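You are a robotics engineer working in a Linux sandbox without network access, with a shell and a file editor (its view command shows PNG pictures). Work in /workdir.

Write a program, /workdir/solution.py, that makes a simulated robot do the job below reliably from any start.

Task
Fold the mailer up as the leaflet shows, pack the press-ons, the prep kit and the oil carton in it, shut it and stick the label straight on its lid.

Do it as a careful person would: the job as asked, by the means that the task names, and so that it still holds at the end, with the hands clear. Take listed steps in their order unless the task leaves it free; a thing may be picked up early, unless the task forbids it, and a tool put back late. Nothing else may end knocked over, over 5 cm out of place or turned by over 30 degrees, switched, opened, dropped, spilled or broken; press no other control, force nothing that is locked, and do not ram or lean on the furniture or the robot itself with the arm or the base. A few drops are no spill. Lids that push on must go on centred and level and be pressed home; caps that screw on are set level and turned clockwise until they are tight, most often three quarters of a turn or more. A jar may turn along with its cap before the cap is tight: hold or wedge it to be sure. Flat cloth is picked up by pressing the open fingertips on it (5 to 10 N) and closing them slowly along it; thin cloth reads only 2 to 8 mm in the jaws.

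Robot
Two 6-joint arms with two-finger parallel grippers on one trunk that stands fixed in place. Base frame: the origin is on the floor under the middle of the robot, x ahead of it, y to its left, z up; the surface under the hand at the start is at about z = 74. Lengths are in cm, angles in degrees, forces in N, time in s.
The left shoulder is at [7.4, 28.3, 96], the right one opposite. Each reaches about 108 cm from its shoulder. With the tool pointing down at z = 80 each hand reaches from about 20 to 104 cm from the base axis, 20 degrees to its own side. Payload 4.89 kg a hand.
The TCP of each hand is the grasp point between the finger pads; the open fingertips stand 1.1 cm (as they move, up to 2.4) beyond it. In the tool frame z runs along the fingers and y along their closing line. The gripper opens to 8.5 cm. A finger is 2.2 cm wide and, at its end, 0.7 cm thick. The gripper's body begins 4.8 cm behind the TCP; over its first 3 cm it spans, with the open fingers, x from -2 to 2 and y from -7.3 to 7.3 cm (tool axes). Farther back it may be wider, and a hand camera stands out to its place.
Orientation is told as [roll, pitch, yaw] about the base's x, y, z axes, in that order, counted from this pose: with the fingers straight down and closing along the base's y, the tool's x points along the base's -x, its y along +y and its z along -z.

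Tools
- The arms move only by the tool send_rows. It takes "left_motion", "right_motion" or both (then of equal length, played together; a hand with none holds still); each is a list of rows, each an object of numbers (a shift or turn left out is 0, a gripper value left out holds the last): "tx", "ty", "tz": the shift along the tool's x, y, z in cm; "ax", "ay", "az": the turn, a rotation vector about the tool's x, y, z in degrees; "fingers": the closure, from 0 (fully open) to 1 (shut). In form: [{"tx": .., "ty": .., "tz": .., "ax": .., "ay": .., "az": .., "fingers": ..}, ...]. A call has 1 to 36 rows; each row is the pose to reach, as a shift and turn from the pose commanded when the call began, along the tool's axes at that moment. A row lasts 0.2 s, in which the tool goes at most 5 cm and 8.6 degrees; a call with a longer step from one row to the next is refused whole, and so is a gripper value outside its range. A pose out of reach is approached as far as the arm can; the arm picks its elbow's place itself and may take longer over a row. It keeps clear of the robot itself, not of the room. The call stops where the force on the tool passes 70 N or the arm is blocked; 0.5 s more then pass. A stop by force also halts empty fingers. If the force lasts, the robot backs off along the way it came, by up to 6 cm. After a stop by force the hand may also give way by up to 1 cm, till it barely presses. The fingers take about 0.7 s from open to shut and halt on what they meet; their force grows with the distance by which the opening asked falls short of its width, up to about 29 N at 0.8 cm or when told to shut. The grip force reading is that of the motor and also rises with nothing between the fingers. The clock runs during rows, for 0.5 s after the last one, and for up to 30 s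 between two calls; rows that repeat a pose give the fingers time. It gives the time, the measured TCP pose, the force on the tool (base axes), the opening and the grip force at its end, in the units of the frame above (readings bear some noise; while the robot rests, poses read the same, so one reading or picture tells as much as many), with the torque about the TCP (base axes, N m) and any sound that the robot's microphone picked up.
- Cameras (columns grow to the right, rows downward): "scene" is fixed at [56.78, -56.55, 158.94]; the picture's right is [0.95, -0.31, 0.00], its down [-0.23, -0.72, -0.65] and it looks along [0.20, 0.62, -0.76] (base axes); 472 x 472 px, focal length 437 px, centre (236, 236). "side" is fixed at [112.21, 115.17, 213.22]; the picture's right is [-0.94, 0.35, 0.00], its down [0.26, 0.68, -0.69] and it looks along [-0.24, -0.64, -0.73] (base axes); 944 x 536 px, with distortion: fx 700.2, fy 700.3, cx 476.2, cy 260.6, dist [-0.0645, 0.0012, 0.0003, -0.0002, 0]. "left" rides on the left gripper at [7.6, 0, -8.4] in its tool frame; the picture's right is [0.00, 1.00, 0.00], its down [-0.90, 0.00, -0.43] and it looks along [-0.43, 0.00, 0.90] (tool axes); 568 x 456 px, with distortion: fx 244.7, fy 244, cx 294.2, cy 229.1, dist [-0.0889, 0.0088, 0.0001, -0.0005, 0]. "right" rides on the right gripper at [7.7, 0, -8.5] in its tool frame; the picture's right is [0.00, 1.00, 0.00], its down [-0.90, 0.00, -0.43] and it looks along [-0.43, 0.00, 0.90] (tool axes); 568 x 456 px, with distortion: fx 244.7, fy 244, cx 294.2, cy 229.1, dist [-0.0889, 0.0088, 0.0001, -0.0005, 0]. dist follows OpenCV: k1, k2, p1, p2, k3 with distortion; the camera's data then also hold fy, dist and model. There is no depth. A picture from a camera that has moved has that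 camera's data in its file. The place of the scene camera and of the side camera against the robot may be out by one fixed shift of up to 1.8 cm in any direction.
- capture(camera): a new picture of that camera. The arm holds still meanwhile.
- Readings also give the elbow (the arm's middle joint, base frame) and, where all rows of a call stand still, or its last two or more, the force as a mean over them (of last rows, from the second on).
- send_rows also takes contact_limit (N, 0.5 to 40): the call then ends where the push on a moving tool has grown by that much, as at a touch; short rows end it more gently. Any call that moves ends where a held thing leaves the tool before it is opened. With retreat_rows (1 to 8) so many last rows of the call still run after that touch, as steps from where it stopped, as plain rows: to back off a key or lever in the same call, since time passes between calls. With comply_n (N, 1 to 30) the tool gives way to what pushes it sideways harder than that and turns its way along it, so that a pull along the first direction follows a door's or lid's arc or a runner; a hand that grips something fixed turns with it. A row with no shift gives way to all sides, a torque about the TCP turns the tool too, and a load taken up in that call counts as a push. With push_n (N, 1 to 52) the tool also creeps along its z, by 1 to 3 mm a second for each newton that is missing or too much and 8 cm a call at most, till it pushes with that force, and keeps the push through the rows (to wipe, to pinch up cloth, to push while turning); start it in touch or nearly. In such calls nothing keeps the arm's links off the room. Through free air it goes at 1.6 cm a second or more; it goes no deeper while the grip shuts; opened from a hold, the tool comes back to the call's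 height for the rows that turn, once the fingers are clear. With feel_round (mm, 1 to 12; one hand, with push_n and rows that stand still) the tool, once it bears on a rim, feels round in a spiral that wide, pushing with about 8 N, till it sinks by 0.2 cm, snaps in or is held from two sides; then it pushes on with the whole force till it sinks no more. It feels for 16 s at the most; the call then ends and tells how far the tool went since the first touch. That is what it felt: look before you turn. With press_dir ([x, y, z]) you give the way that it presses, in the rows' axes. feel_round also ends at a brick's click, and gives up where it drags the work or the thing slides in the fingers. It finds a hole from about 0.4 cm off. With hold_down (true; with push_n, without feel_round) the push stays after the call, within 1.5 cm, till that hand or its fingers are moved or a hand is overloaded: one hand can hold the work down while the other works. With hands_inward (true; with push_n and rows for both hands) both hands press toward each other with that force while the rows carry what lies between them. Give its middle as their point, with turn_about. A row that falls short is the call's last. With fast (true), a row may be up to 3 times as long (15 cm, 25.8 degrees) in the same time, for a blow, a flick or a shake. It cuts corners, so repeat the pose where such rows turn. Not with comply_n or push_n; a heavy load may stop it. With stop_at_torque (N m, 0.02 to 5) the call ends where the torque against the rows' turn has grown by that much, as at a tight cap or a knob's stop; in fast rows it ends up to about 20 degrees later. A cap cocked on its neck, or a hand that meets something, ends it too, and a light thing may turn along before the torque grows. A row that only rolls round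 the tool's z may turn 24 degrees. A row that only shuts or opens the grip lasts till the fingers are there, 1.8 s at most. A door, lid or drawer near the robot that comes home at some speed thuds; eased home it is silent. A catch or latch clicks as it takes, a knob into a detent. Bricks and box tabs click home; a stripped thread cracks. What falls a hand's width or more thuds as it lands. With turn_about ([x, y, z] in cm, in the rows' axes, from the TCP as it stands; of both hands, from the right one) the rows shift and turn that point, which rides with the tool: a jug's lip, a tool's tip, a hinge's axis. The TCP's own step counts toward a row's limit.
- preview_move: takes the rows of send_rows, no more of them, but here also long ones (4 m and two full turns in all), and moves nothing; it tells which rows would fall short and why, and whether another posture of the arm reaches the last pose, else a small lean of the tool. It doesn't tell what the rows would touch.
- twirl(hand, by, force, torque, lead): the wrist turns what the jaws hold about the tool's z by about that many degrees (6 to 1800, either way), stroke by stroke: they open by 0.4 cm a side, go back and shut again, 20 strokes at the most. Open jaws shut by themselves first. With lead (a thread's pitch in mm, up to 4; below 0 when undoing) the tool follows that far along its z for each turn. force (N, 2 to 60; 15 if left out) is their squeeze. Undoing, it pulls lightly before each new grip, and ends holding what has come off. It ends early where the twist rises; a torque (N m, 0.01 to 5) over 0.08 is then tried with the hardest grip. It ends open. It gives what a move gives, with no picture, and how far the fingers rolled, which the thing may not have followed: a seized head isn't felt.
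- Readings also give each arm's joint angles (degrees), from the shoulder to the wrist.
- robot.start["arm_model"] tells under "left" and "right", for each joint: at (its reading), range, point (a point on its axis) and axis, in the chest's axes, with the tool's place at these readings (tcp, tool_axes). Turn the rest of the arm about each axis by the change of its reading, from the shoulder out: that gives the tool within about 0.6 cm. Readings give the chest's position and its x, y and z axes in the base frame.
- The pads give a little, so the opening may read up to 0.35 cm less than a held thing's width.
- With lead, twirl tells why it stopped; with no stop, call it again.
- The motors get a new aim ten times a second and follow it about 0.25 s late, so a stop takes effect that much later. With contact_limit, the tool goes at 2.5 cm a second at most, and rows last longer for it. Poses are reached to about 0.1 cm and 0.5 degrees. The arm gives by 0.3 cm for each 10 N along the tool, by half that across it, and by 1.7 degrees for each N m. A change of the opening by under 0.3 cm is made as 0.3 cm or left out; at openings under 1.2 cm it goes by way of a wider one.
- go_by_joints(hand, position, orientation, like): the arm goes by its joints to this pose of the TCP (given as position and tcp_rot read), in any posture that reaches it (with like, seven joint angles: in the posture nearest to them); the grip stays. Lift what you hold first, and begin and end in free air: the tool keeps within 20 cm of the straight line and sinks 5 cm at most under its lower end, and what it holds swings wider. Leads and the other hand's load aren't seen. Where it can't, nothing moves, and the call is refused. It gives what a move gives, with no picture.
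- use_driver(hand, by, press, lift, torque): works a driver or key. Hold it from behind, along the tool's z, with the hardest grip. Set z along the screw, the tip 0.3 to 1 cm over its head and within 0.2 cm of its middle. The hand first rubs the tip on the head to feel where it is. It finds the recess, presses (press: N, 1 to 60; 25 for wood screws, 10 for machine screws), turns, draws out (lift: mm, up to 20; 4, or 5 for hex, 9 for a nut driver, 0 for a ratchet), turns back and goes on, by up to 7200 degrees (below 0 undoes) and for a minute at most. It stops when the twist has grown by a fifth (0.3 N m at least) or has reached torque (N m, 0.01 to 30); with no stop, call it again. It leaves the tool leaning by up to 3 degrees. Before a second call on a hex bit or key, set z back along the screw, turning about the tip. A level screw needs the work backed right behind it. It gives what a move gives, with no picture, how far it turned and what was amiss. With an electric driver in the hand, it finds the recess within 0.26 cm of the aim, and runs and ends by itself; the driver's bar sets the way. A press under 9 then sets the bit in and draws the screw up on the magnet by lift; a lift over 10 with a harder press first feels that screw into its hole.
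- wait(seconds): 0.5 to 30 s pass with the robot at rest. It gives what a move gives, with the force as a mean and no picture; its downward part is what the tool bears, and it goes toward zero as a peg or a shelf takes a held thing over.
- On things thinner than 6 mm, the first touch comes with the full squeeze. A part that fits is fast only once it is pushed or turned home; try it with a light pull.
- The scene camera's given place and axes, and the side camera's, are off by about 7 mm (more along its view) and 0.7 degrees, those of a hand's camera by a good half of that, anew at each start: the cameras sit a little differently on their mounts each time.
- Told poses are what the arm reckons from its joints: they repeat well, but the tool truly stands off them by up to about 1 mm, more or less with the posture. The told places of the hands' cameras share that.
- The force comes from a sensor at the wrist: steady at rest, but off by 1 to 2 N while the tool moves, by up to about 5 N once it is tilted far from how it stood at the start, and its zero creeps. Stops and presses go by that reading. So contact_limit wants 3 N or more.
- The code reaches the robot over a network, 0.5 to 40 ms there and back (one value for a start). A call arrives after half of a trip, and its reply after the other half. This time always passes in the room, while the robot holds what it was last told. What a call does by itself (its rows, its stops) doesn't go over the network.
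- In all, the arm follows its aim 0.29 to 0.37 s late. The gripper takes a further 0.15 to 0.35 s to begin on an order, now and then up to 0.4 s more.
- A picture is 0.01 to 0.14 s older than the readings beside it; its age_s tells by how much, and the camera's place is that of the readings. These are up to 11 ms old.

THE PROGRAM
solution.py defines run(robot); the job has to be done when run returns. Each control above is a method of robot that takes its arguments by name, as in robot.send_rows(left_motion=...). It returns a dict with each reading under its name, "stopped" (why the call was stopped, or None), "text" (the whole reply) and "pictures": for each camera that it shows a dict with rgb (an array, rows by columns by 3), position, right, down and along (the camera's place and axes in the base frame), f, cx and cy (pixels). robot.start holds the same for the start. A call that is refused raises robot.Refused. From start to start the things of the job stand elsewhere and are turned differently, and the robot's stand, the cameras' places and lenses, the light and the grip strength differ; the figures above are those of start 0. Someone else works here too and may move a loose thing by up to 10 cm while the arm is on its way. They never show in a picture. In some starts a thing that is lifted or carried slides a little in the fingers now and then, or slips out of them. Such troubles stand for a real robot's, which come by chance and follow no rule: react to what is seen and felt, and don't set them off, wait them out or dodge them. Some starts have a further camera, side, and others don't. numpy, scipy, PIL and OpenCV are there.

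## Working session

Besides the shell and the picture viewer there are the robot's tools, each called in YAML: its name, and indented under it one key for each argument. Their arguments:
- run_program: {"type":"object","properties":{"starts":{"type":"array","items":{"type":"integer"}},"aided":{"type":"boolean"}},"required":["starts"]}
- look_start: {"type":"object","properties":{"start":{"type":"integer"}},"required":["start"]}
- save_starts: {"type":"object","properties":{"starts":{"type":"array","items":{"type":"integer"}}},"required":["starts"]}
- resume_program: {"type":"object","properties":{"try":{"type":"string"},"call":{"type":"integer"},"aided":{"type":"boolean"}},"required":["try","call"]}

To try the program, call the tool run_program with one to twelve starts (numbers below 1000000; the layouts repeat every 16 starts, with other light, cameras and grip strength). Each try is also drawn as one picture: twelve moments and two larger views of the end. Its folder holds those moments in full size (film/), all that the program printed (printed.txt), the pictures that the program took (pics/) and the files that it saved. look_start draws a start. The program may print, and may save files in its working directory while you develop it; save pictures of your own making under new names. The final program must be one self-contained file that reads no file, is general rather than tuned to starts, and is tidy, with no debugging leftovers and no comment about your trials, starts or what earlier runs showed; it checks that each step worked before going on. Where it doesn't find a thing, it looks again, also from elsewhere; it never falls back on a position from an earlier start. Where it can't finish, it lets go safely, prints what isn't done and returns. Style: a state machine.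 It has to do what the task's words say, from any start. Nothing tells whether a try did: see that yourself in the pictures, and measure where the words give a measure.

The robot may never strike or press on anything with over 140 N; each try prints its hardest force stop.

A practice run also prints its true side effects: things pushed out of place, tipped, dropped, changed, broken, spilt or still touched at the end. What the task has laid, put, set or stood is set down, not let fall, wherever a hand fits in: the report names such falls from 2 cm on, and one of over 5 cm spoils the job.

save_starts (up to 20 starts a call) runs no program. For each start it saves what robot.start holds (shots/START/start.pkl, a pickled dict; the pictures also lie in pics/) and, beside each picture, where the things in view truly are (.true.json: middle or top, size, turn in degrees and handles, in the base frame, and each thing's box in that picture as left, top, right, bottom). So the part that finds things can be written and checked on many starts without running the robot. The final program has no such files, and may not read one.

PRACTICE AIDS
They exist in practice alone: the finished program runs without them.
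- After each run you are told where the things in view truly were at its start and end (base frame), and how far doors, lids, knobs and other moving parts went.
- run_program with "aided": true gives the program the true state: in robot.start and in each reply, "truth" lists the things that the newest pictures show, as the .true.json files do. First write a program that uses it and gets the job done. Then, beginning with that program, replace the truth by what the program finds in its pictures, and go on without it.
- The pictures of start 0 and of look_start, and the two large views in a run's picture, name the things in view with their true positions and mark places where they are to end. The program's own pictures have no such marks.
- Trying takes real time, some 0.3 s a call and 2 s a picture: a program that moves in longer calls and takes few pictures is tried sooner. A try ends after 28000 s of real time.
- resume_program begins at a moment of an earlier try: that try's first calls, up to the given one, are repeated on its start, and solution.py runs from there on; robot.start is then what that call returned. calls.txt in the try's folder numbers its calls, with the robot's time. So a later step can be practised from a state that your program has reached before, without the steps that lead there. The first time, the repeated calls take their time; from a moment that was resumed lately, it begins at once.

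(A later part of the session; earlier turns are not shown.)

run_program:
  starts: [312,313,314,315,316,317,318,319]

```text
start 312: the program ran to its end; ended at 951 s after 413 calls; force stops 0; side effects: none; picture: runs/074_start312/film.png
truly, at the start (base frame, cm): mailer middle [60.9, 2.5, 74.1], turned 154.0 degrees; press-ons middle [69.5, 31.9, 74.8], turned -30.0 degrees; mailer inside top [60.7, 2.1, 74.3], turned 154.0 degrees; prep kit middle [83.3, 37.7, 74.8], turned 77.0 degrees; oil carton middle [57.4, 33.2, 74.9], turned -42.0 degrees; label middle [59.1, -32.8, 81.5], turned -104.0 degrees; mailer lid middle [52.9, -13.8, 74.1], turned to -0.0 degrees (shut 90.0, open 0.0); mailer back wall middle [56.8, -5.8, 74.1], turned to -0.0 degrees (shut 90.0, open 0.0); mailer left lid wing middle [62.3, -18.5, 74.1], turned to 0.0 degrees (shut 90.0, open 0.0); mailer right lid wing middle [43.3, -9.2, 74.1], turned to 0.0 degrees (shut 90.0, open 0.0); mailer right front ear middle [54.4, 15.7, 74.1], turned to -0.0 degrees (shut 90.0, open 0.0); mailer left back ear middle [67.3, -10.8, 74.1], turned to 0.0 degrees (shut 90.0, open 0.0); mailer tuck flap middle [49.0, -21.5, 74.1], turned to -0.0 degrees (shut 90.0, open 0.0); mailer right back ear middle [46.5, -0.5, 74.1], turned to 0.0 degrees (shut 90.0, open 0.0); mailer left outer wall middle [72.2, -3.1, 74.1], turned to -0.0 degrees (shut 90.0, open 0.0); mailer right outer wall middle [49.6, 8.0, 74.1], turned to -0.0 degrees (shut 90.0, open 0.0)
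truly, at the end (base frame, cm): mailer middle [59.8, 13.6, 74.1], turned -91.0 degrees; press-ons middle [60.5, 16.5, 75.1], turned -1.0 degrees; mailer inside top [60.2, 13.6, 74.3], turned -91.0 degrees; prep kit middle [60.1, 10.0, 75.1], turned -1.0 degrees; oil carton middle [57.6, 13.0, 76.9], turned -90.0 degrees; label middle [59.8, 11.2, 80.6], turned -91.0 degrees; mailer left wall top middle [59.9, 22.6, 80.7], turned to 89.4 degrees (shut 90.0, open 0.0); mailer right wall top middle [59.6, 4.6, 80.6], turned to 94.1 degrees (shut 90.0, open 0.0); mailer left lid wing middle [60.0, 21.8, 78.0], turned to 90.6 degrees (shut 90.0, open 0.0); mailer right lid wing middle [59.7, 5.5, 78.0], turned to 91.4 degrees (shut 90.0, open 0.0); mailer left outer wall middle [59.9, 23.0, 77.4], turned to 89.6 degrees (shut 90.0, open 0.0); mailer right back ear middle [62.8, 4.5, 77.2], turned to 89.5 degrees (shut 90.0, open 0.0); mailer left back ear middle [63.1, 22.6, 77.2], turned to 89.5 degrees (shut 90.0, open 0.0); mailer right outer wall middle [59.6, 4.3, 77.4], turned to 89.6 degrees (shut 90.0, open 0.0); mailer left inner wall middle [59.9, 22.3, 77.5], turned to 89.9 degrees (shut 90.0, open 0.0); mailer right inner wall middle [59.6, 5.0, 77.4], turned to 85.2 degrees (shut 90.0, open 0.0)
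truly, parts that move: mailer lid turns from 90 (shut) to 0 (open) degrees: -0 at the start, -1 to 91.5 on the way, 91.5 at the end; mailer back wall turns from 90 (shut) to 0 (open) degrees: -0 at the start, -0.1 to 153 on the way, 90.8 at the end; mailer left lid wing turns from 90 (shut) to 0 (open) degrees: 0 at the start, 0 to 155.2 on the way, 90.6 at the end; mailer right lid wing turns from 90 (shut) to 0 (open) degrees: 0 at the start, 0 to 156.4 on the way, 91.4 at the end; mailer right front ear turns from 90 (shut) to 0 (open) degrees: -0 at the start, -0 to 154.7 on the way, 89.5 at the end; mailer left back ear turns from 90 (shut) to 0 (open) degrees: 0 at the start, -45.9 to 147.5 on the way, 89.5 at the end; mailer tuck flap turns from 90 (shut) to 0 (open) degrees: -0 at the start, -0.7 to 110.8 on the way, 88.1 at the end; mailer right back ear turns from 90 (shut) to 0 (open) degrees: 0 at the start, -46.8 to 155.9 on the way, 89.5 at the end
The mailer is folded, packed, shut and labelled.

start 313: the program ran to its end; ended at 930 s after 395 calls; force stops 0; side effects: none; picture: runs/074_start313/film.png
truly, at the start (base frame, cm): mailer middle [72.0, -7.0, 74.1], turned 33.0 degrees; press-ons middle [65.9, 33.5, 74.8], turned -52.0 degrees; mailer inside top [71.8, -6.7, 74.3], turned 33.0 degrees; prep kit middle [67.7, 44.9, 74.8], turned -33.0 degrees; oil carton middle [85.4, 34.3, 74.9], turned -14.0 degrees; label middle [70.5, -40.8, 81.5], turned -58.0 degrees; mailer left wall top middle [58.4, -15.8, 74.1], turned to 0.0 degrees (shut 90.0, open 0.0); mailer left outer wall middle [61.4, -13.8, 74.1], turned to -0.0 degrees (shut 90.0, open 0.0); mailer left inner wall middle [55.4, -17.7, 74.1], turned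 to 0.0 degrees (shut 90.0, open 0.0); mailer left back ear middle [57.4, -5.7, 74.1], turned to 0.0 degrees (shut 90.0, open 0.0); mailer left front ear middle [67.1, -20.9, 74.1], turned to -0.0 degrees (shut 90.0, open 0.0); mailer back wall middle [67.1, 0.7, 74.1], turned to -0.0 degrees (shut 90.0, open 0.0); mailer front wall middle [77.0, -14.7, 74.1], turned to 0.0 degrees (shut 90.0, open 0.0); mailer left lid wing middle [53.3, 2.6, 74.1], turned to 0.0 degrees (shut 90.0, open 0.0); mailer tuck flap middle [57.6, 15.5, 74.1], turned to -0.0 degrees (shut 90.0, open 0.0); mailer lid middle [62.3, 8.2, 74.1], turned to -0.0 degrees (shut 90.0, open 0.0)
truly, at the end (base frame, cm): mailer middle [64.5, 0.2, 74.1], turned -96.0 degrees; press-ons middle [65.4, 3.1, 75.1], turned -6.0 degrees; mailer inside top [64.9, 0.1, 74.3], turned -96.0 degrees; prep kit middle [64.5, -3.4, 75.1], turned -7.0 degrees; oil carton middle [62.4, -0.2, 76.9], turned -96.0 degrees; label middle [64.1, -2.3, 80.6], turned -97.0 degrees; mailer left wall top middle [65.5, 9.1, 80.7], turned to 88.6 degrees (shut 90.0, open 0.0); mailer right wall top middle [63.4, -8.8, 80.6], turned to 93.3 degrees (shut 90.0, open 0.0); mailer left lid wing middle [65.5, 8.3, 78.0], turned to 91.1 degrees (shut 90.0, open 0.0); mailer left outer wall middle [65.5, 9.5, 77.4], turned to 89.6 degrees (shut 90.0, open 0.0); mailer right back ear middle [66.7, -9.2, 77.2], turned to 89.5 degrees (shut 90.0, open 0.0); mailer right lid wing middle [63.7, -7.9, 78.0], turned to 91.1 degrees (shut 90.0, open 0.0); mailer left inner wall middle [65.4, 8.8, 77.5], turned to 90.8 degrees (shut 90.0, open 0.0); mailer left back ear middle [68.7, 8.8, 77.2], turned to 89.5 degrees (shut 90.0, open 0.0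); mailer right outer wall middle [63.4, -9.1, 77.4], turned to 89.6 degrees (shut 90.0, open 0.0); mailer right inner wall middle [63.5, -8.4, 77.4], turned to 86.1 degrees (shut 90.0, open 0.0)
truly, parts that move: mailer left wall top turns from 90 (shut) to 0 (open) degrees: 0 at the start, 0 to 89.3 on the way, 88.6 at the end; mailer left outer wall turns from 90 (shut) to 0 (open) degrees: -0 at the start, -0.1 to 90.4 on the way, 89.6 at the end; mailer left inner wall turns from 90 (shut) to 0 (open) degrees: 0 at the start, 0 to 120 on the way, 90.8 at the end; mailer left back ear turns from 90 (shut) to 0 (open) degrees: 0 at the start, -45.8 to 149.5 on the way, 89.5 at the end; mailer left front ear turns from 90 (shut) to 0 (open) degrees: -0 at the start, -0 to 156 on the way, 89.5 at the end; mailer back wall turns from 90 (shut) to 0 (open) degrees: -0 at the start, -0.1 to 153.2 on the way, 90.8 at the end; mailer front wall turns from 90 (shut) to 0 (open) degrees: 0 at the start, 0 to 125.7 on the way, 89.4 at the end; mailer left lid wing turns from 90 (shut) to 0 (open) degrees: 0 at the start, 0 to 156 on the way, 91.1 at the end
The mailer is folded, packed, shut and labelled.

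start 314: the program ran to its end; ended at 941 s after 422 calls; force stops 0; side effects: none; picture: runs/074_start314/film.png
truly, at the start (base frame, cm): mailer middle [59.6, -0.5, 74.1], turned -119.0 degrees; press-ons middle [60.0, 28.0, 74.8], turned 90.0 degrees; mailer inside top [60.0, -0.7, 74.3], turned -119.0 degrees; prep kit middle [80.7, 12.6, 74.8], turned 159.0 degrees; oil carton middle [76.0, 28.2, 74.9], turned -121.0 degrees; label middle [54.9, -35.3, 81.5], turned -103.0 degrees; mailer right lid wing middle [70.5, -18.5, 74.1], turned to 0.0 degrees (shut 90.0, open 0.0); mailer right back ear middle [62.0, -15.0, 74.1], turned to 0.0 degrees (shut 90.0, open 0.0); mailer lid middle [75.5, -9.2, 74.1], turned to -0.0 degrees (shut 90.0, open 0.0); mailer back wall middle [67.7, -4.9, 74.1], turned to -0.0 degrees (shut 90.0, open 0.0); label feeder middle [57.6, -35.9, 77.7], turned -103.0 degrees; mailer right outer wall middle [53.6, -11.6, 74.1], turned to -0.0 degrees (shut 90.0, open 0.0); mailer right wall top middle [51.9, -14.7, 74.1], turned to 0.0 degrees (shut 90.0, open 0.0); mailer right inner wall middle [50.2, -17.8, 74.1], turned to 0.0 degrees (shut 90.0, open 0.0); mailer tuck flap middle [83.1, -13.3, 74.1], turned to -0.0 degrees (shut 90.0, open 0.0); mailer right front ear middle [46.1, -6.4, 74.1], turned to -0.0 degrees (shut 90.0, open 0.0)
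truly, at the end (base frame, cm): mailer middle [60.1, 9.3, 74.1], turned -95.0 degrees; press-ons middle [60.9, 12.2, 75.1], turned 175.0 degrees; mailer inside top [60.5, 9.3, 74.3], turned -95.0 degrees; prep kit middle [60.0, 5.7, 75.1], turned 175.0 degrees; oil carton middle [57.7, 8.9, 76.9], turned -95.0 degrees; label middle [60.0, 7.0, 80.6], turned -95.0 degrees; mailer left wall top middle [60.8, 18.3, 80.6], turned to 91.7 degrees (shut 90.0, open 0.0); mailer right wall top middle [59.3, 0.3, 80.6], turned to 93.3 degrees (shut 90.0, open 0.0); mailer left lid wing middle [60.8, 17.5, 78.0], turned to 90.2 degrees (shut 90.0, open 0.0); mailer right lid wing middle [59.5, 1.2, 78.0], turned to 91.3 degrees (shut 90.0, open 0.0); mailer right back ear middle [62.5, 0.0, 77.2], turned to 89.5 degrees (shut 90.0, open 0.0); mailer left outer wall middle [60.8, 18.6, 77.4], turned to 89.6 degrees (shut 90.0, open 0.0); mailer right outer wall middle [59.3, 0.0, 77.4], turned to 89.6 degrees (shut 90.0, open 0.0); mailer left back ear middle [64.0, 18.0, 77.2], turned to 89.5 degrees (shut 90.0, open 0.0); mailer left inner wall middle [60.8, 17.9, 77.4], turned to 87.7 degrees (shut 90.0, open 0.0); mailer right inner wall middle [59.3, 0.7, 77.4], turned to 86.0 degrees (shut 90.0, open 0.0)
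truly, parts that move: mailer right lid wing turns from 90 (shut) to 0 (open) degrees: 0 at the start, 0 to 156.2 on the way, 91.3 at the end; mailer right back ear turns from 90 (shut) to 0 (open) degrees: 0 at the start, -46.2 to 154.4 on the way, 89.5 at the end; mailer lid turns from 90 (shut) to 0 (open) degrees: -0 at the start, -0.7 to 91.5 on the way, 91.5 at the end; mailer back wall turns from 90 (shut) to 0 (open) degrees: -0 at the start, -0 to 152.8 on the way, 90.8 at the end; mailer right outer wall turns from 90 (shut) to 0 (open) degrees: -0 at the start, -0 to 90.4 on the way, 89.6 at the end; mailer right wall top turns from 90 (shut) to 0 (open) degrees: 0 at the start, -1 to 99.3 on the way, 93.3 at the end; mailer right inner wall turns from 90 (shut) to 0 (open) degrees: 0 at the start, 0 to 107.2 on the way, 86 at the end; mailer tuck flap turns from 90 (shut) to 0 (open) degrees: -0 at the start, -0.3 to 110.8 on the way, 88.1 at the end
make room: the fingers missed the oil carton
The mailer is folded, packed, shut and labelled.

start 315: the program ran to its end; ended at 922 s after 395 calls; force stops 0; side effects: none; picture: runs/074_start315/film.png
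truly, at the start (base frame, cm): mailer middle [63.0, -16.0, 74.1], turned -95.0 degrees; press-ons middle [60.3, 22.9, 74.8], turned -98.0 degrees; mailer inside top [63.4, -16.0, 74.3], turned -95.0 degrees; prep kit middle [78.2, 12.0, 74.8], turned 17.0 degrees; oil carton middle [88.3, 16.9, 74.9], turned 100.0 degrees; label middle [81.8, -44.0, 81.5], turned -125.0 degrees; mailer right back ear middle [71.0, -28.4, 74.1], turned to 0.0 degrees (shut 90.0, open 0.0); mailer right inner wall middle [61.3, -35.6, 74.1], turned to 0.0 degrees (shut 90.0, open 0.0); mailer right wall top middle [61.6, -32.1, 74.1], turned to 0.0 degrees (shut 90.0, open 0.0); mailer right outer wall middle [61.9, -28.6, 74.1], turned to -0.0 degrees (shut 90.0, open 0.0); mailer right lid wing middle [80.2, -28.1, 74.1], turned to 0.0 degrees (shut 90.0, open 0.0); label feeder middle [84.1, -45.6, 77.7], turned -125.0 degrees; mailer back wall middle [72.1, -16.8, 74.1], turned to -0.0 degrees (shut 90.0, open 0.0); mailer right front ear middle [53.0, -26.8, 74.1], turned to -0.0 degrees (shut 90.0, open 0.0); mailer lid middle [81.0, -17.5, 74.1], turned to -0.0 degrees (shut 90.0, open 0.0); mailer front wall middle [53.9, -15.2, 74.1], turned to 0.0 degrees (shut 90.0, open 0.0)
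truly, at the end (base frame, cm): mailer middle [66.6, -0.4, 74.1], turned -92.0 degrees; press-ons middle [67.4, 2.3, 75.1], turned 177.0 degrees; mailer inside top [67.0, -0.4, 74.3], turned -92.0 degrees; prep kit middle [66.8, -4.0, 75.1], turned -3.0 degrees; oil carton middle [64.5, -1.0, 76.9], turned 88.0 degrees; label middle [66.6, -2.8, 80.6], turned -93.0 degrees; mailer left wall top middle [67.0, 8.6, 80.7], turned to 89.4 degrees (shut 90.0, open 0.0); mailer right wall top middle [66.2, -9.4, 80.6], turned to 94.3 degrees (shut 90.0, open 0.0); mailer left lid wing middle [67.1, 7.8, 78.0], turned to 90.1 degrees (shut 90.0, open 0.0); mailer left outer wall middle [67.0, 9.0, 77.4], turned to 89.6 degrees (shut 90.0, open 0.0); mailer right lid wing middle [66.4, -8.6, 78.0], turned to 90.3 degrees (shut 90.0, open 0.0); mailer left back ear middle [70.2, 8.5, 77.2], turned to 89.5 degrees (shut 90.0, open 0.0); mailer right back ear middle [69.4, -9.5, 77.2], turned to 89.5 degrees (shut 90.0, open 0.0); mailer left inner wall middle [67.0, 8.3, 77.5], turned to 90.0 degrees (shut 90.0, open 0.0); mailer right outer wall middle [66.2, -9.7, 77.4], turned to 89.6 degrees (shut 90.0, open 0.0); mailer right inner wall middle [66.2, -9.0, 77.4], turned to 85.1 degrees (shut 90.0, open 0.0)
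truly, parts that move: mailer right back ear turns from 90 (shut) to 0 (open) degrees: 0 at the start, -42.4 to 154.5 on the way, 89.5 at the end; mailer right inner wall turns from 90 (shut) to 0 (open) degrees: 0 at the start, 0 to 106.3 on the way, 85.1 at the end; mailer right wall top turns from 90 (shut) to 0 (open) degrees: 0 at the start, -0.9 to 99.3 on the way, 94.3 at the end; mailer right outer wall turns from 90 (shut) to 0 (open) degrees: -0 at the start, -0 to 90.4 on the way, 89.6 at the end; mailer right lid wing turns from 90 (shut) to 0 (open) degrees: 0 at the start, 0 to 154.5 on the way, 90.3 at the end; mailer back wall turns from 90 (shut) to 0 (open) degrees: -0 at the start, -0 to 152.3 on the way, 90.8 at the end; mailer right front ear turns from 90 (shut) to 0 (open) degrees: -0 at the start, -0 to 154.7 on the way, 89.5 at the end; mailer lid turns from 90 (shut) to 0 (open) degrees: -0 at the start, -1.3 to 91.5 on the way, 91.5 at the end
The mailer is folded, packed, shut and labelled.

start 316: the program ran to its end; ended at 1185 s after 512 calls; force stops 0; side effects: none; picture: runs/074_start316/film.png
truly, at the start (base frame, cm): mailer middle [56.6, -0.6, 74.1], turned 93.0 degrees; press-ons middle [44.9, 26.6, 74.8], turned 107.0 degrees; mailer inside top [56.2, -0.6, 74.3], turned 93.0 degrees; prep kit middle [53.8, 28.6, 74.8], turned -80.0 degrees; oil carton middle [73.5, 29.0, 74.9], turned 88.0 degrees; label middle [63.2, -35.2, 81.5], turned -125.0 degrees; mailer left inner wall middle [57.5, -20.3, 74.1], turned to 0.0 degrees (shut 90.0, open 0.0); mailer left wall top middle [57.4, -16.8, 74.1], turned to 0.0 degrees (shut 90.0, open 0.0); mailer left outer wall middle [57.2, -13.2, 74.1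], turned to -0.0 degrees (shut 90.0, open 0.0); mailer left back ear middle [48.2, -12.7, 74.1], turned to 0.0 degrees (shut 90.0, open 0.0); mailer left front ear middle [66.2, -11.8, 74.1], turned to -0.0 degrees (shut 90.0, open 0.0); label feeder middle [65.5, -36.8, 77.7], turned -125.0 degrees; mailer left lid wing middle [38.9, -12.1, 74.1], turned to 0.0 degrees (shut 90.0, open 0.0); mailer right inner wall middle [55.7, 19.1, 74.1], turned to 0.0 degrees (shut 90.0, open 0.0); mailer back wall middle [47.5, -1.0, 74.1], turned to -0.0 degrees (shut 90.0, open 0.0); mailer right wall top middle [55.9, 15.5, 74.1], turned to 0.0 degrees (shut 90.0, open 0.0)
truly, at the end (base frame, cm): mailer middle [61.7, 12.1, 74.1], turned -90.0 degrees; press-ons middle [62.4, 15.0, 75.1], turned -179.0 degrees; mailer inside top [62.1, 12.1, 74.3], turned -90.0 degrees; prep kit middle [62.1, 8.5, 75.1], turned 0.0 degrees; oil carton middle [59.8, 11.3, 76.9], turned 91.0 degrees; label middle [61.9, 9.7, 80.6], turned -90.0 degrees; mailer left wall top middle [61.7, 21.1, 80.7], turned to 89.7 degrees (shut 90.0, open 0.0); mailer right wall top middle [61.8, 3.1, 80.6], turned to 94.3 degrees (shut 90.0, open 0.0); mailer left lid wing middle [61.8, 20.2, 78.0], turned to 91.2 degrees (shut 90.0, open 0.0); mailer right lid wing middle [61.9, 4.0, 78.0], turned to 92.6 degrees (shut 90.0, open 0.0); mailer left back ear middle [64.9, 21.1, 77.2], turned to 89.5 degrees (shut 90.0, open 0.0); mailer right back ear middle [65.0, 3.1, 77.2], turned to 89.5 degrees (shut 90.0, open 0.0); mailer right outer wall middle [61.8, 2.7, 77.4], turned to 89.6 degrees (shut 90.0, open 0.0); mailer left outer wall middle [61.7, 21.4, 77.4], turned to 89.6 degrees (shut 90.0,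 open 0.0); mailer left inner wall middle [61.7, 20.7, 77.5], turned to 89.7 degrees (shut 90.0, open 0.0); mailer right inner wall middle [61.8, 3.5, 77.4], turned to 85.1 degrees (shut 90.0, open 0.0)
truly, parts that move: mailer left inner wall turns from 90 (shut) to 0 (open) degrees: 0 at the start, 0 to 120.1 on the way, 89.7 at the end; mailer left wall top turns from 90 (shut) to 0 (open) degrees: 0 at the start, -0.5 to 90.7 on the way, 89.7 at the end; mailer left outer wall turns from 90 (shut) to 0 (open) degrees: -0 at the start, -0.1 to 90.4 on the way, 89.6 at the end; mailer left back ear turns from 90 (shut) to 0 (open) degrees: 0 at the start, -46.2 to 150.2 on the way, 89.5 at the end; mailer left front ear turns from 90 (shut) to 0 (open) degrees: -0 at the start, -0 to 156.5 on the way, 89.5 at the end; mailer left lid wing turns from 90 (shut) to 0 (open) degrees: 0 at the start, 0 to 156 on the way, 91.2 at the end; mailer right inner wall turns from 90 (shut) to 0 (open) degrees: 0 at the start, 0 to 109.6 on the way, 85.1 at the end; mailer back wall turns from 90 (shut) to 0 (open) degrees: -0 at the start, -0.1 to 153.1 on the way, 90.8 at the end
pack: stopped in row 13 (left hand): the held thing left the tool; the commanded pose is now the measured one
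pack: stopped in row 5 (left hand): the held thing left the tool; the commanded pose is now the measured one
The mailer is folded, packed, shut and labelled.

start 317: the program ran to its end; ended at 953 s after 401 calls; force stops 0; side effects: none; picture: runs/074_start317/film.png
truly, at the start (base frame, cm): mailer middle [72.3, 17.9, 74.1], turned 147.0 degrees; press-ons middle [64.6, 54.6, 74.8], turned 12.0 degrees; mailer inside top [72.1, 17.6, 74.3], turned 147.0 degrees; prep kit middle [79.4, 43.6, 74.8], turned -81.0 degrees; oil carton middle [96.0, 39.3, 74.9], turned -62.0 degrees; label middle [83.9, -24.7, 81.5], turned -64.0 degrees; mailer tuck flap middle [57.7, -4.5, 74.1], turned to -0.0 degrees (shut 90.0, open 0.0); mailer lid middle [62.4, 2.7, 74.1], turned to -0.0 degrees (shut 90.0, open 0.0); mailer right lid wing middle [53.5, 8.4, 74.1], turned to 0.0 degrees (shut 90.0, open 0.0); mailer left lid wing middle [71.3, -3.1, 74.1], turned to 0.0 degrees (shut 90.0, open 0.0); mailer back wall middle [67.3, 10.2, 74.1], turned to -0.0 degrees (shut 90.0, open 0.0); mailer right front ear middle [67.4, 31.8, 74.1], turned to -0.0 degrees (shut 90.0, open 0.0); mailer right inner wall middle [55.7, 28.7, 74.1], turned to -0.0 degrees (shut 90.0, open 0.0); mailer right back ear middle [57.6, 16.7, 74.1], turned to 0.0 degrees (shut 90.0, open 0.0); mailer right wall top middle [58.7, 26.7, 74.1], turned to -0.0 degrees (shut 90.0, open 0.0); mailer left back ear middle [77.1, 4.1, 74.1], turned to 0.0 degrees (shut 90.0, open 0.0)
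truly, at the end (base frame, cm): mailer middle [65.8, 9.4, 74.1], turned -89.0 degrees; press-ons middle [66.4, 12.2, 75.1], turned 1.0 degrees; mailer inside top [66.2, 9.4, 74.3], turned -89.0 degrees; prep kit middle [66.4, 5.7, 75.1], turned 1.0 degrees; oil carton middle [63.8, 8.3, 76.9], turned 91.0 degrees; label middle [65.9, 7.0, 80.6], turned -89.0 degrees; mailer right wall top middle [65.9, 0.4, 80.6], turned to 94.5 degrees (shut 90.0, open 0.0); mailer left wall top middle [65.7, 18.4, 80.6], turned to 91.0 degrees (shut 90.0, open 0.0); mailer right lid wing middle [66.0, 1.2, 78.0], turned to 91.6 degrees (shut 90.0, open 0.0); mailer left lid wing middle [65.8, 17.6, 78.0], turned to 89.8 degrees (shut 90.0, open 0.0); mailer right outer wall middle [65.9, 0.0, 77.4], turned to 89.6 degrees (shut 90.0, open 0.0); mailer left back ear middle [69.0, 18.4, 77.2], turned to 89.5 degrees (shut 90.0, open 0.0); mailer right back ear middle [69.1, 0.4, 77.2], turned to 89.5 degrees (shut 90.0, open 0.0); mailer left outer wall middle [65.7, 18.7, 77.4], turned to 89.6 degrees (shut 90.0, open 0.0); mailer right inner wall middle [65.9, 0.7, 77.4], turned to 84.9 degrees (shut 90.0, open 0.0); mailer left inner wall middle [65.7, 18.0, 77.4], turned to 88.3 degrees (shut 90.0, open 0.0)
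truly, parts that move: mailer tuck flap turns from 90 (shut) to 0 (open) degrees: -0 at the start, -0.6 to 111.3 on the way, 88.1 at the end; mailer lid turns from 90 (shut) to 0 (open) degrees: -0 at the start, -0.5 to 91.5 on the way, 91.5 at the end; mailer right lid wing turns from 90 (shut) to 0 (open) degrees: 0 at the start, 0 to 156.8 on the way, 91.6 at the end; mailer left lid wing turns from 90 (shut) to 0 (open) degrees: 0 at the start, 0 to 153.8 on the way, 89.8 at the end; mailer back wall turns from 90 (shut) to 0 (open) degrees: -0 at the start, -0.1 to 152.4 on the way, 90.8 at the end; mailer right front ear turns from 90 (shut) to 0 (open) degrees: -0 at the start, -0 to 155.2 on the way, 89.5 at the end; mailer right inner wall turns from 90 (shut) to 0 (open) degrees: -0 at the start, -0 to 107.4 on the way, 84.9 at the end; mailer right back ear turns from 90 (shut) to 0 (open) degrees: 0 at the start, -42.9 to 152.2 on the way, 89.5 at the end
The mailer is folded, packed, shut and labelled.

start 318: the program ran to its end; ended at 1112 s after 479 calls; force stops 0; side effects: none; picture: runs/074_start318/film.png
truly, at the start (base frame, cm): mailer middle [71.0, -3.0, 74.1], turned 106.0 degrees; press-ons middle [47.7, 40.2, 74.8], turned -155.0 degrees; mailer inside top [70.7, -3.1, 74.3], turned 106.0 degrees; prep kit middle [51.3, 18.4, 74.8], turned -69.0 degrees; oil carton middle [67.3, 31.0, 74.9], turned 162.0 degrees; label middle [59.5, -28.1, 81.5], turned -111.0 degrees; mailer left lid wing middle [56.4, -18.1, 74.1], turned to 0.0 degrees (shut 90.0, open 0.0); mailer lid middle [53.6, -7.9, 74.1], turned to -0.0 degrees (shut 90.0, open 0.0); mailer tuck flap middle [45.3, -10.2, 74.1], turned to -0.0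 degrees (shut 90.0, open 0.0); mailer left back ear middle [65.5, -16.6, 74.1], turned to 0.0 degrees (shut 90.0, open 0.0); label feeder middle [62.1, -29.1, 77.7], turned -111.0 degrees; mailer back wall middle [62.2, -5.4, 74.1], turned to -0.0 degrees (shut 90.0, open 0.0); mailer right lid wing middle [50.7, 2.3, 74.1], turned to 0.0 degrees (shut 90.0, open 0.0); mailer left outer wall middle [74.5, -15.1, 74.1], turned to -0.0 degrees (shut 90.0, open 0.0); mailer right back ear middle [59.2, 5.8, 74.1], turned to 0.0 degrees (shut 90.0, open 0.0); mailer left wall top middle [75.4, -18.5, 74.1], turned to 0.0 degrees (shut 90.0, open 0.0)
truly, at the end (base frame, cm): mailer middle [60.9, 18.0, 74.1], turned -90.0 degrees; press-ons middle [61.7, 20.9, 75.1], turned 180.0 degrees; mailer inside top [61.3, 18.0, 74.3], turned -90.0 degrees; prep kit middle [61.1, 14.4, 75.1], turned 0.0 degrees; oil carton middle [58.8, 17.4, 76.9], turned 90.0 degrees; label middle [60.9, 15.9, 80.6], turned -91.0 degrees; mailer right wall top middle [60.9, 9.0, 80.6], turned to 93.9 degrees (shut 90.0, open 0.0); mailer left wall top middle [61.0, 27.0, 80.6], turned to 90.5 degrees (shut 90.0, open 0.0); mailer right lid wing middle [61.0, 9.8, 78.0], turned to 90.9 degrees (shut 90.0, open 0.0); mailer left lid wing middle [61.1, 26.2, 78.0], turned to 90.0 degrees (shut 90.0, open 0.0); mailer right outer wall middle [60.9, 8.6, 77.4], turned to 89.6 degrees (shut 90.0, open 0.0); mailer right back ear middle [64.1, 9.0, 77.2], turned to 89.5 degrees (shut 90.0, open 0.0); mailer left outer wall middle [61.0, 27.4, 77.4], turned to 89.6 degrees (shut 90.0, open 0.0); mailer left back ear middle [64.2, 27.0, 77.2], turned to 89.5 degrees (shut 90.0, open 0.0); mailer right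 inner wall middle [60.9, 9.4, 77.4], turned to 85.4 degrees (shut 90.0, open 0.0); mailer left inner wall middle [61.0, 26.6, 77.4], turned to 88.8 degrees (shut 90.0, open 0.0)
truly, parts that move: mailer left lid wing turns from 90 (shut) to 0 (open) degrees: 0 at the start, 0 to 154.2 on the way, 90 at the end; mailer lid turns from 90 (shut) to 0 (open) degrees: -0 at the start, -0.8 to 91.5 on the way, 91.5 at the end; mailer tuck flap turns from 90 (shut) to 0 (open) degrees: -0 at the start, -1 to 113.4 on the way, 88.1 at the end; mailer left back ear turns from 90 (shut) to 0 (open) degrees: 0 at the start, -46.6 to 151.5 on the way, 89.5 at the end; mailer back wall turns from 90 (shut) to 0 (open) degrees: -0 at the start, -0.1 to 153.5 on the way, 90.8 at the end; mailer right lid wing turns from 90 (shut) to 0 (open) degrees: 0 at the start, 0 to 155.8 on the way, 90.9 at the end; mailer left outer wall turns from 90 (shut) to 0 (open) degrees: -0 at the start, -0.1 to 90.5 on the way, 89.6 at the end; mailer right back ear turns from 90 (shut) to 0 (open) degrees: 0 at the start, -34.8 to 152.2 on the way, 89.5 at the end
make room: the fingers missed the prep kit
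The mailer is folded, packed, shut and labelled.

start 319: the program ran to its end; ended at 970 s after 430 calls; force stops 0; side effects: none; picture: runs/074_start319/film.png
truly, at the start (base frame, cm): mailer middle [69.1, -3.9, 74.1], turned 125.0 degrees; press-ons middle [71.4, 23.9, 74.8], turned -50.0 degrees; mailer inside top [68.8, -4.2, 74.3], turned 125.0 degrees; prep kit middle [58.3, 31.8, 74.8], turned 8.0 degrees; oil carton middle [88.5, 9.0, 74.9], turned -97.0 degrees; label middle [68.4, -40.2, 81.5], turned -115.0 degrees; mailer lid middle [54.3, -14.3, 74.1], turned to -0.0 degrees (shut 90.0, open 0.0); mailer tuck flap middle [47.2, -19.3, 74.1], turned to -0.0 degrees (shut 90.0, open 0.0); mailer left lid wing middle [60.3, -23.1, 74.1], turned to 0.0 degrees (shut 90.0, open 0.0); mailer back wall middle [61.6, -9.2, 74.1], turned to -0.0 degrees (shut 90.0, open 0.0); mailer right lid wing middle [48.1, -5.7, 74.1], turned to 0.0 degrees (shut 90.0, open 0.0); mailer left back ear middle [68.4, -18.6, 74.1], turned to 0.0 degrees (shut 90.0, open 0.0); mailer right inner wall middle [57.8, 12.2, 74.1], turned to 0.0 degrees (shut 90.0, open 0.0); mailer right wall top middle [59.9, 9.3, 74.1], turned to 0.0 degrees (shut 90.0, open 0.0); mailer right back ear middle [55.1, 0.4, 74.1], turned to 0.0 degrees (shut 90.0, open 0.0); mailer right outer wall middle [61.9, 6.4, 74.1], turned to -0.0 degrees (shut 90.0, open 0.0)
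truly, at the end (base frame, cm): mailer middle [66.1, 5.6, 74.1], turned -90.0 degrees; press-ons middle [66.8, 8.4, 75.1], turned 0.0 degrees; mailer inside top [66.5, 5.6, 74.3], turned -90.0 degrees; prep kit middle [66.6, 1.8, 75.1], turned 0.0 degrees; oil carton middle [64.1, 4.6, 76.9], turned 90.0 degrees; label middle [66.2, 3.0, 80.6], turned -90.0 degrees; mailer right wall top middle [66.1, -3.5, 80.6], turned to 94.4 degrees (shut 90.0, open 0.0); mailer left wall top middle [66.2, 14.6, 80.7], turned to 88.6 degrees (shut 90.0, open 0.0); mailer right lid wing middle [66.2, -2.6, 78.0], turned to 90.8 degrees (shut 90.0, open 0.0); mailer left lid wing middle [66.3, 13.7, 78.0], turned to 91.0 degrees (shut 90.0, open 0.0); mailer right outer wall middle [66.1, -3.8, 77.4], turned to 89.6 degrees (shut 90.0, open 0.0); mailer right back ear middle [69.3, -3.5, 77.2], turned to 89.5 degrees (shut 90.0, open 0.0); mailer left outer wall middle [66.2, 14.9, 77.4], turned to 89.6 degrees (shut 90.0, open 0.0); mailer left back ear middle [69.4, 14.6, 77.2], turned to 89.5 degrees (shut 90.0, open 0.0); mailer right inner wall middle [66.1, -3.1, 77.4], turned to 85.0 degrees (shut 90.0, open 0.0); mailer left inner wall middle [66.2, 14.2, 77.5], turned to 90.7 degrees (shut 90.0, open 0.0)
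truly, parts that move: mailer lid turns from 90 (shut) to 0 (open) degrees: -0 at the start, -0.4 to 91.5 on the way, 91.5 at the end; mailer tuck flap turns from 90 (shut) to 0 (open) degrees: -0 at the start, -1.1 to 107.3 on the way, 88.1 at the end; mailer left lid wing turns from 90 (shut) to 0 (open) degrees: 0 at the start, 0 to 156 on the way, 91 at the end; mailer back wall turns from 90 (shut) to 0 (open) degrees: -0 at the start, -0.1 to 153.4 on the way, 90.8 at the end; mailer right lid wing turns from 90 (shut) to 0 (open) degrees: 0 at the start, 0 to 155.5 on the way, 90.8 at the end; mailer left back ear turns from 90 (shut) to 0 (open) degrees: 0 at the start, -46.3 to 149.4 on the way, 89.5 at the end; mailer right inner wall turns from 90 (shut) to 0 (open) degrees: 0 at the start, 0 to 107.5 on the way, 85 at the end; mailer right wall top turns from 90 (shut) to 0 (open) degrees: 0 at the start, -1 to 98.4 on the way, 94.4 at the end
make room: the fingers missed the prep kit
The mailer is folded, packed, shut and labelled.
```

```bash
cd /workdir; cmp solution.py v/final_c.py
```

```text
(no output)
```

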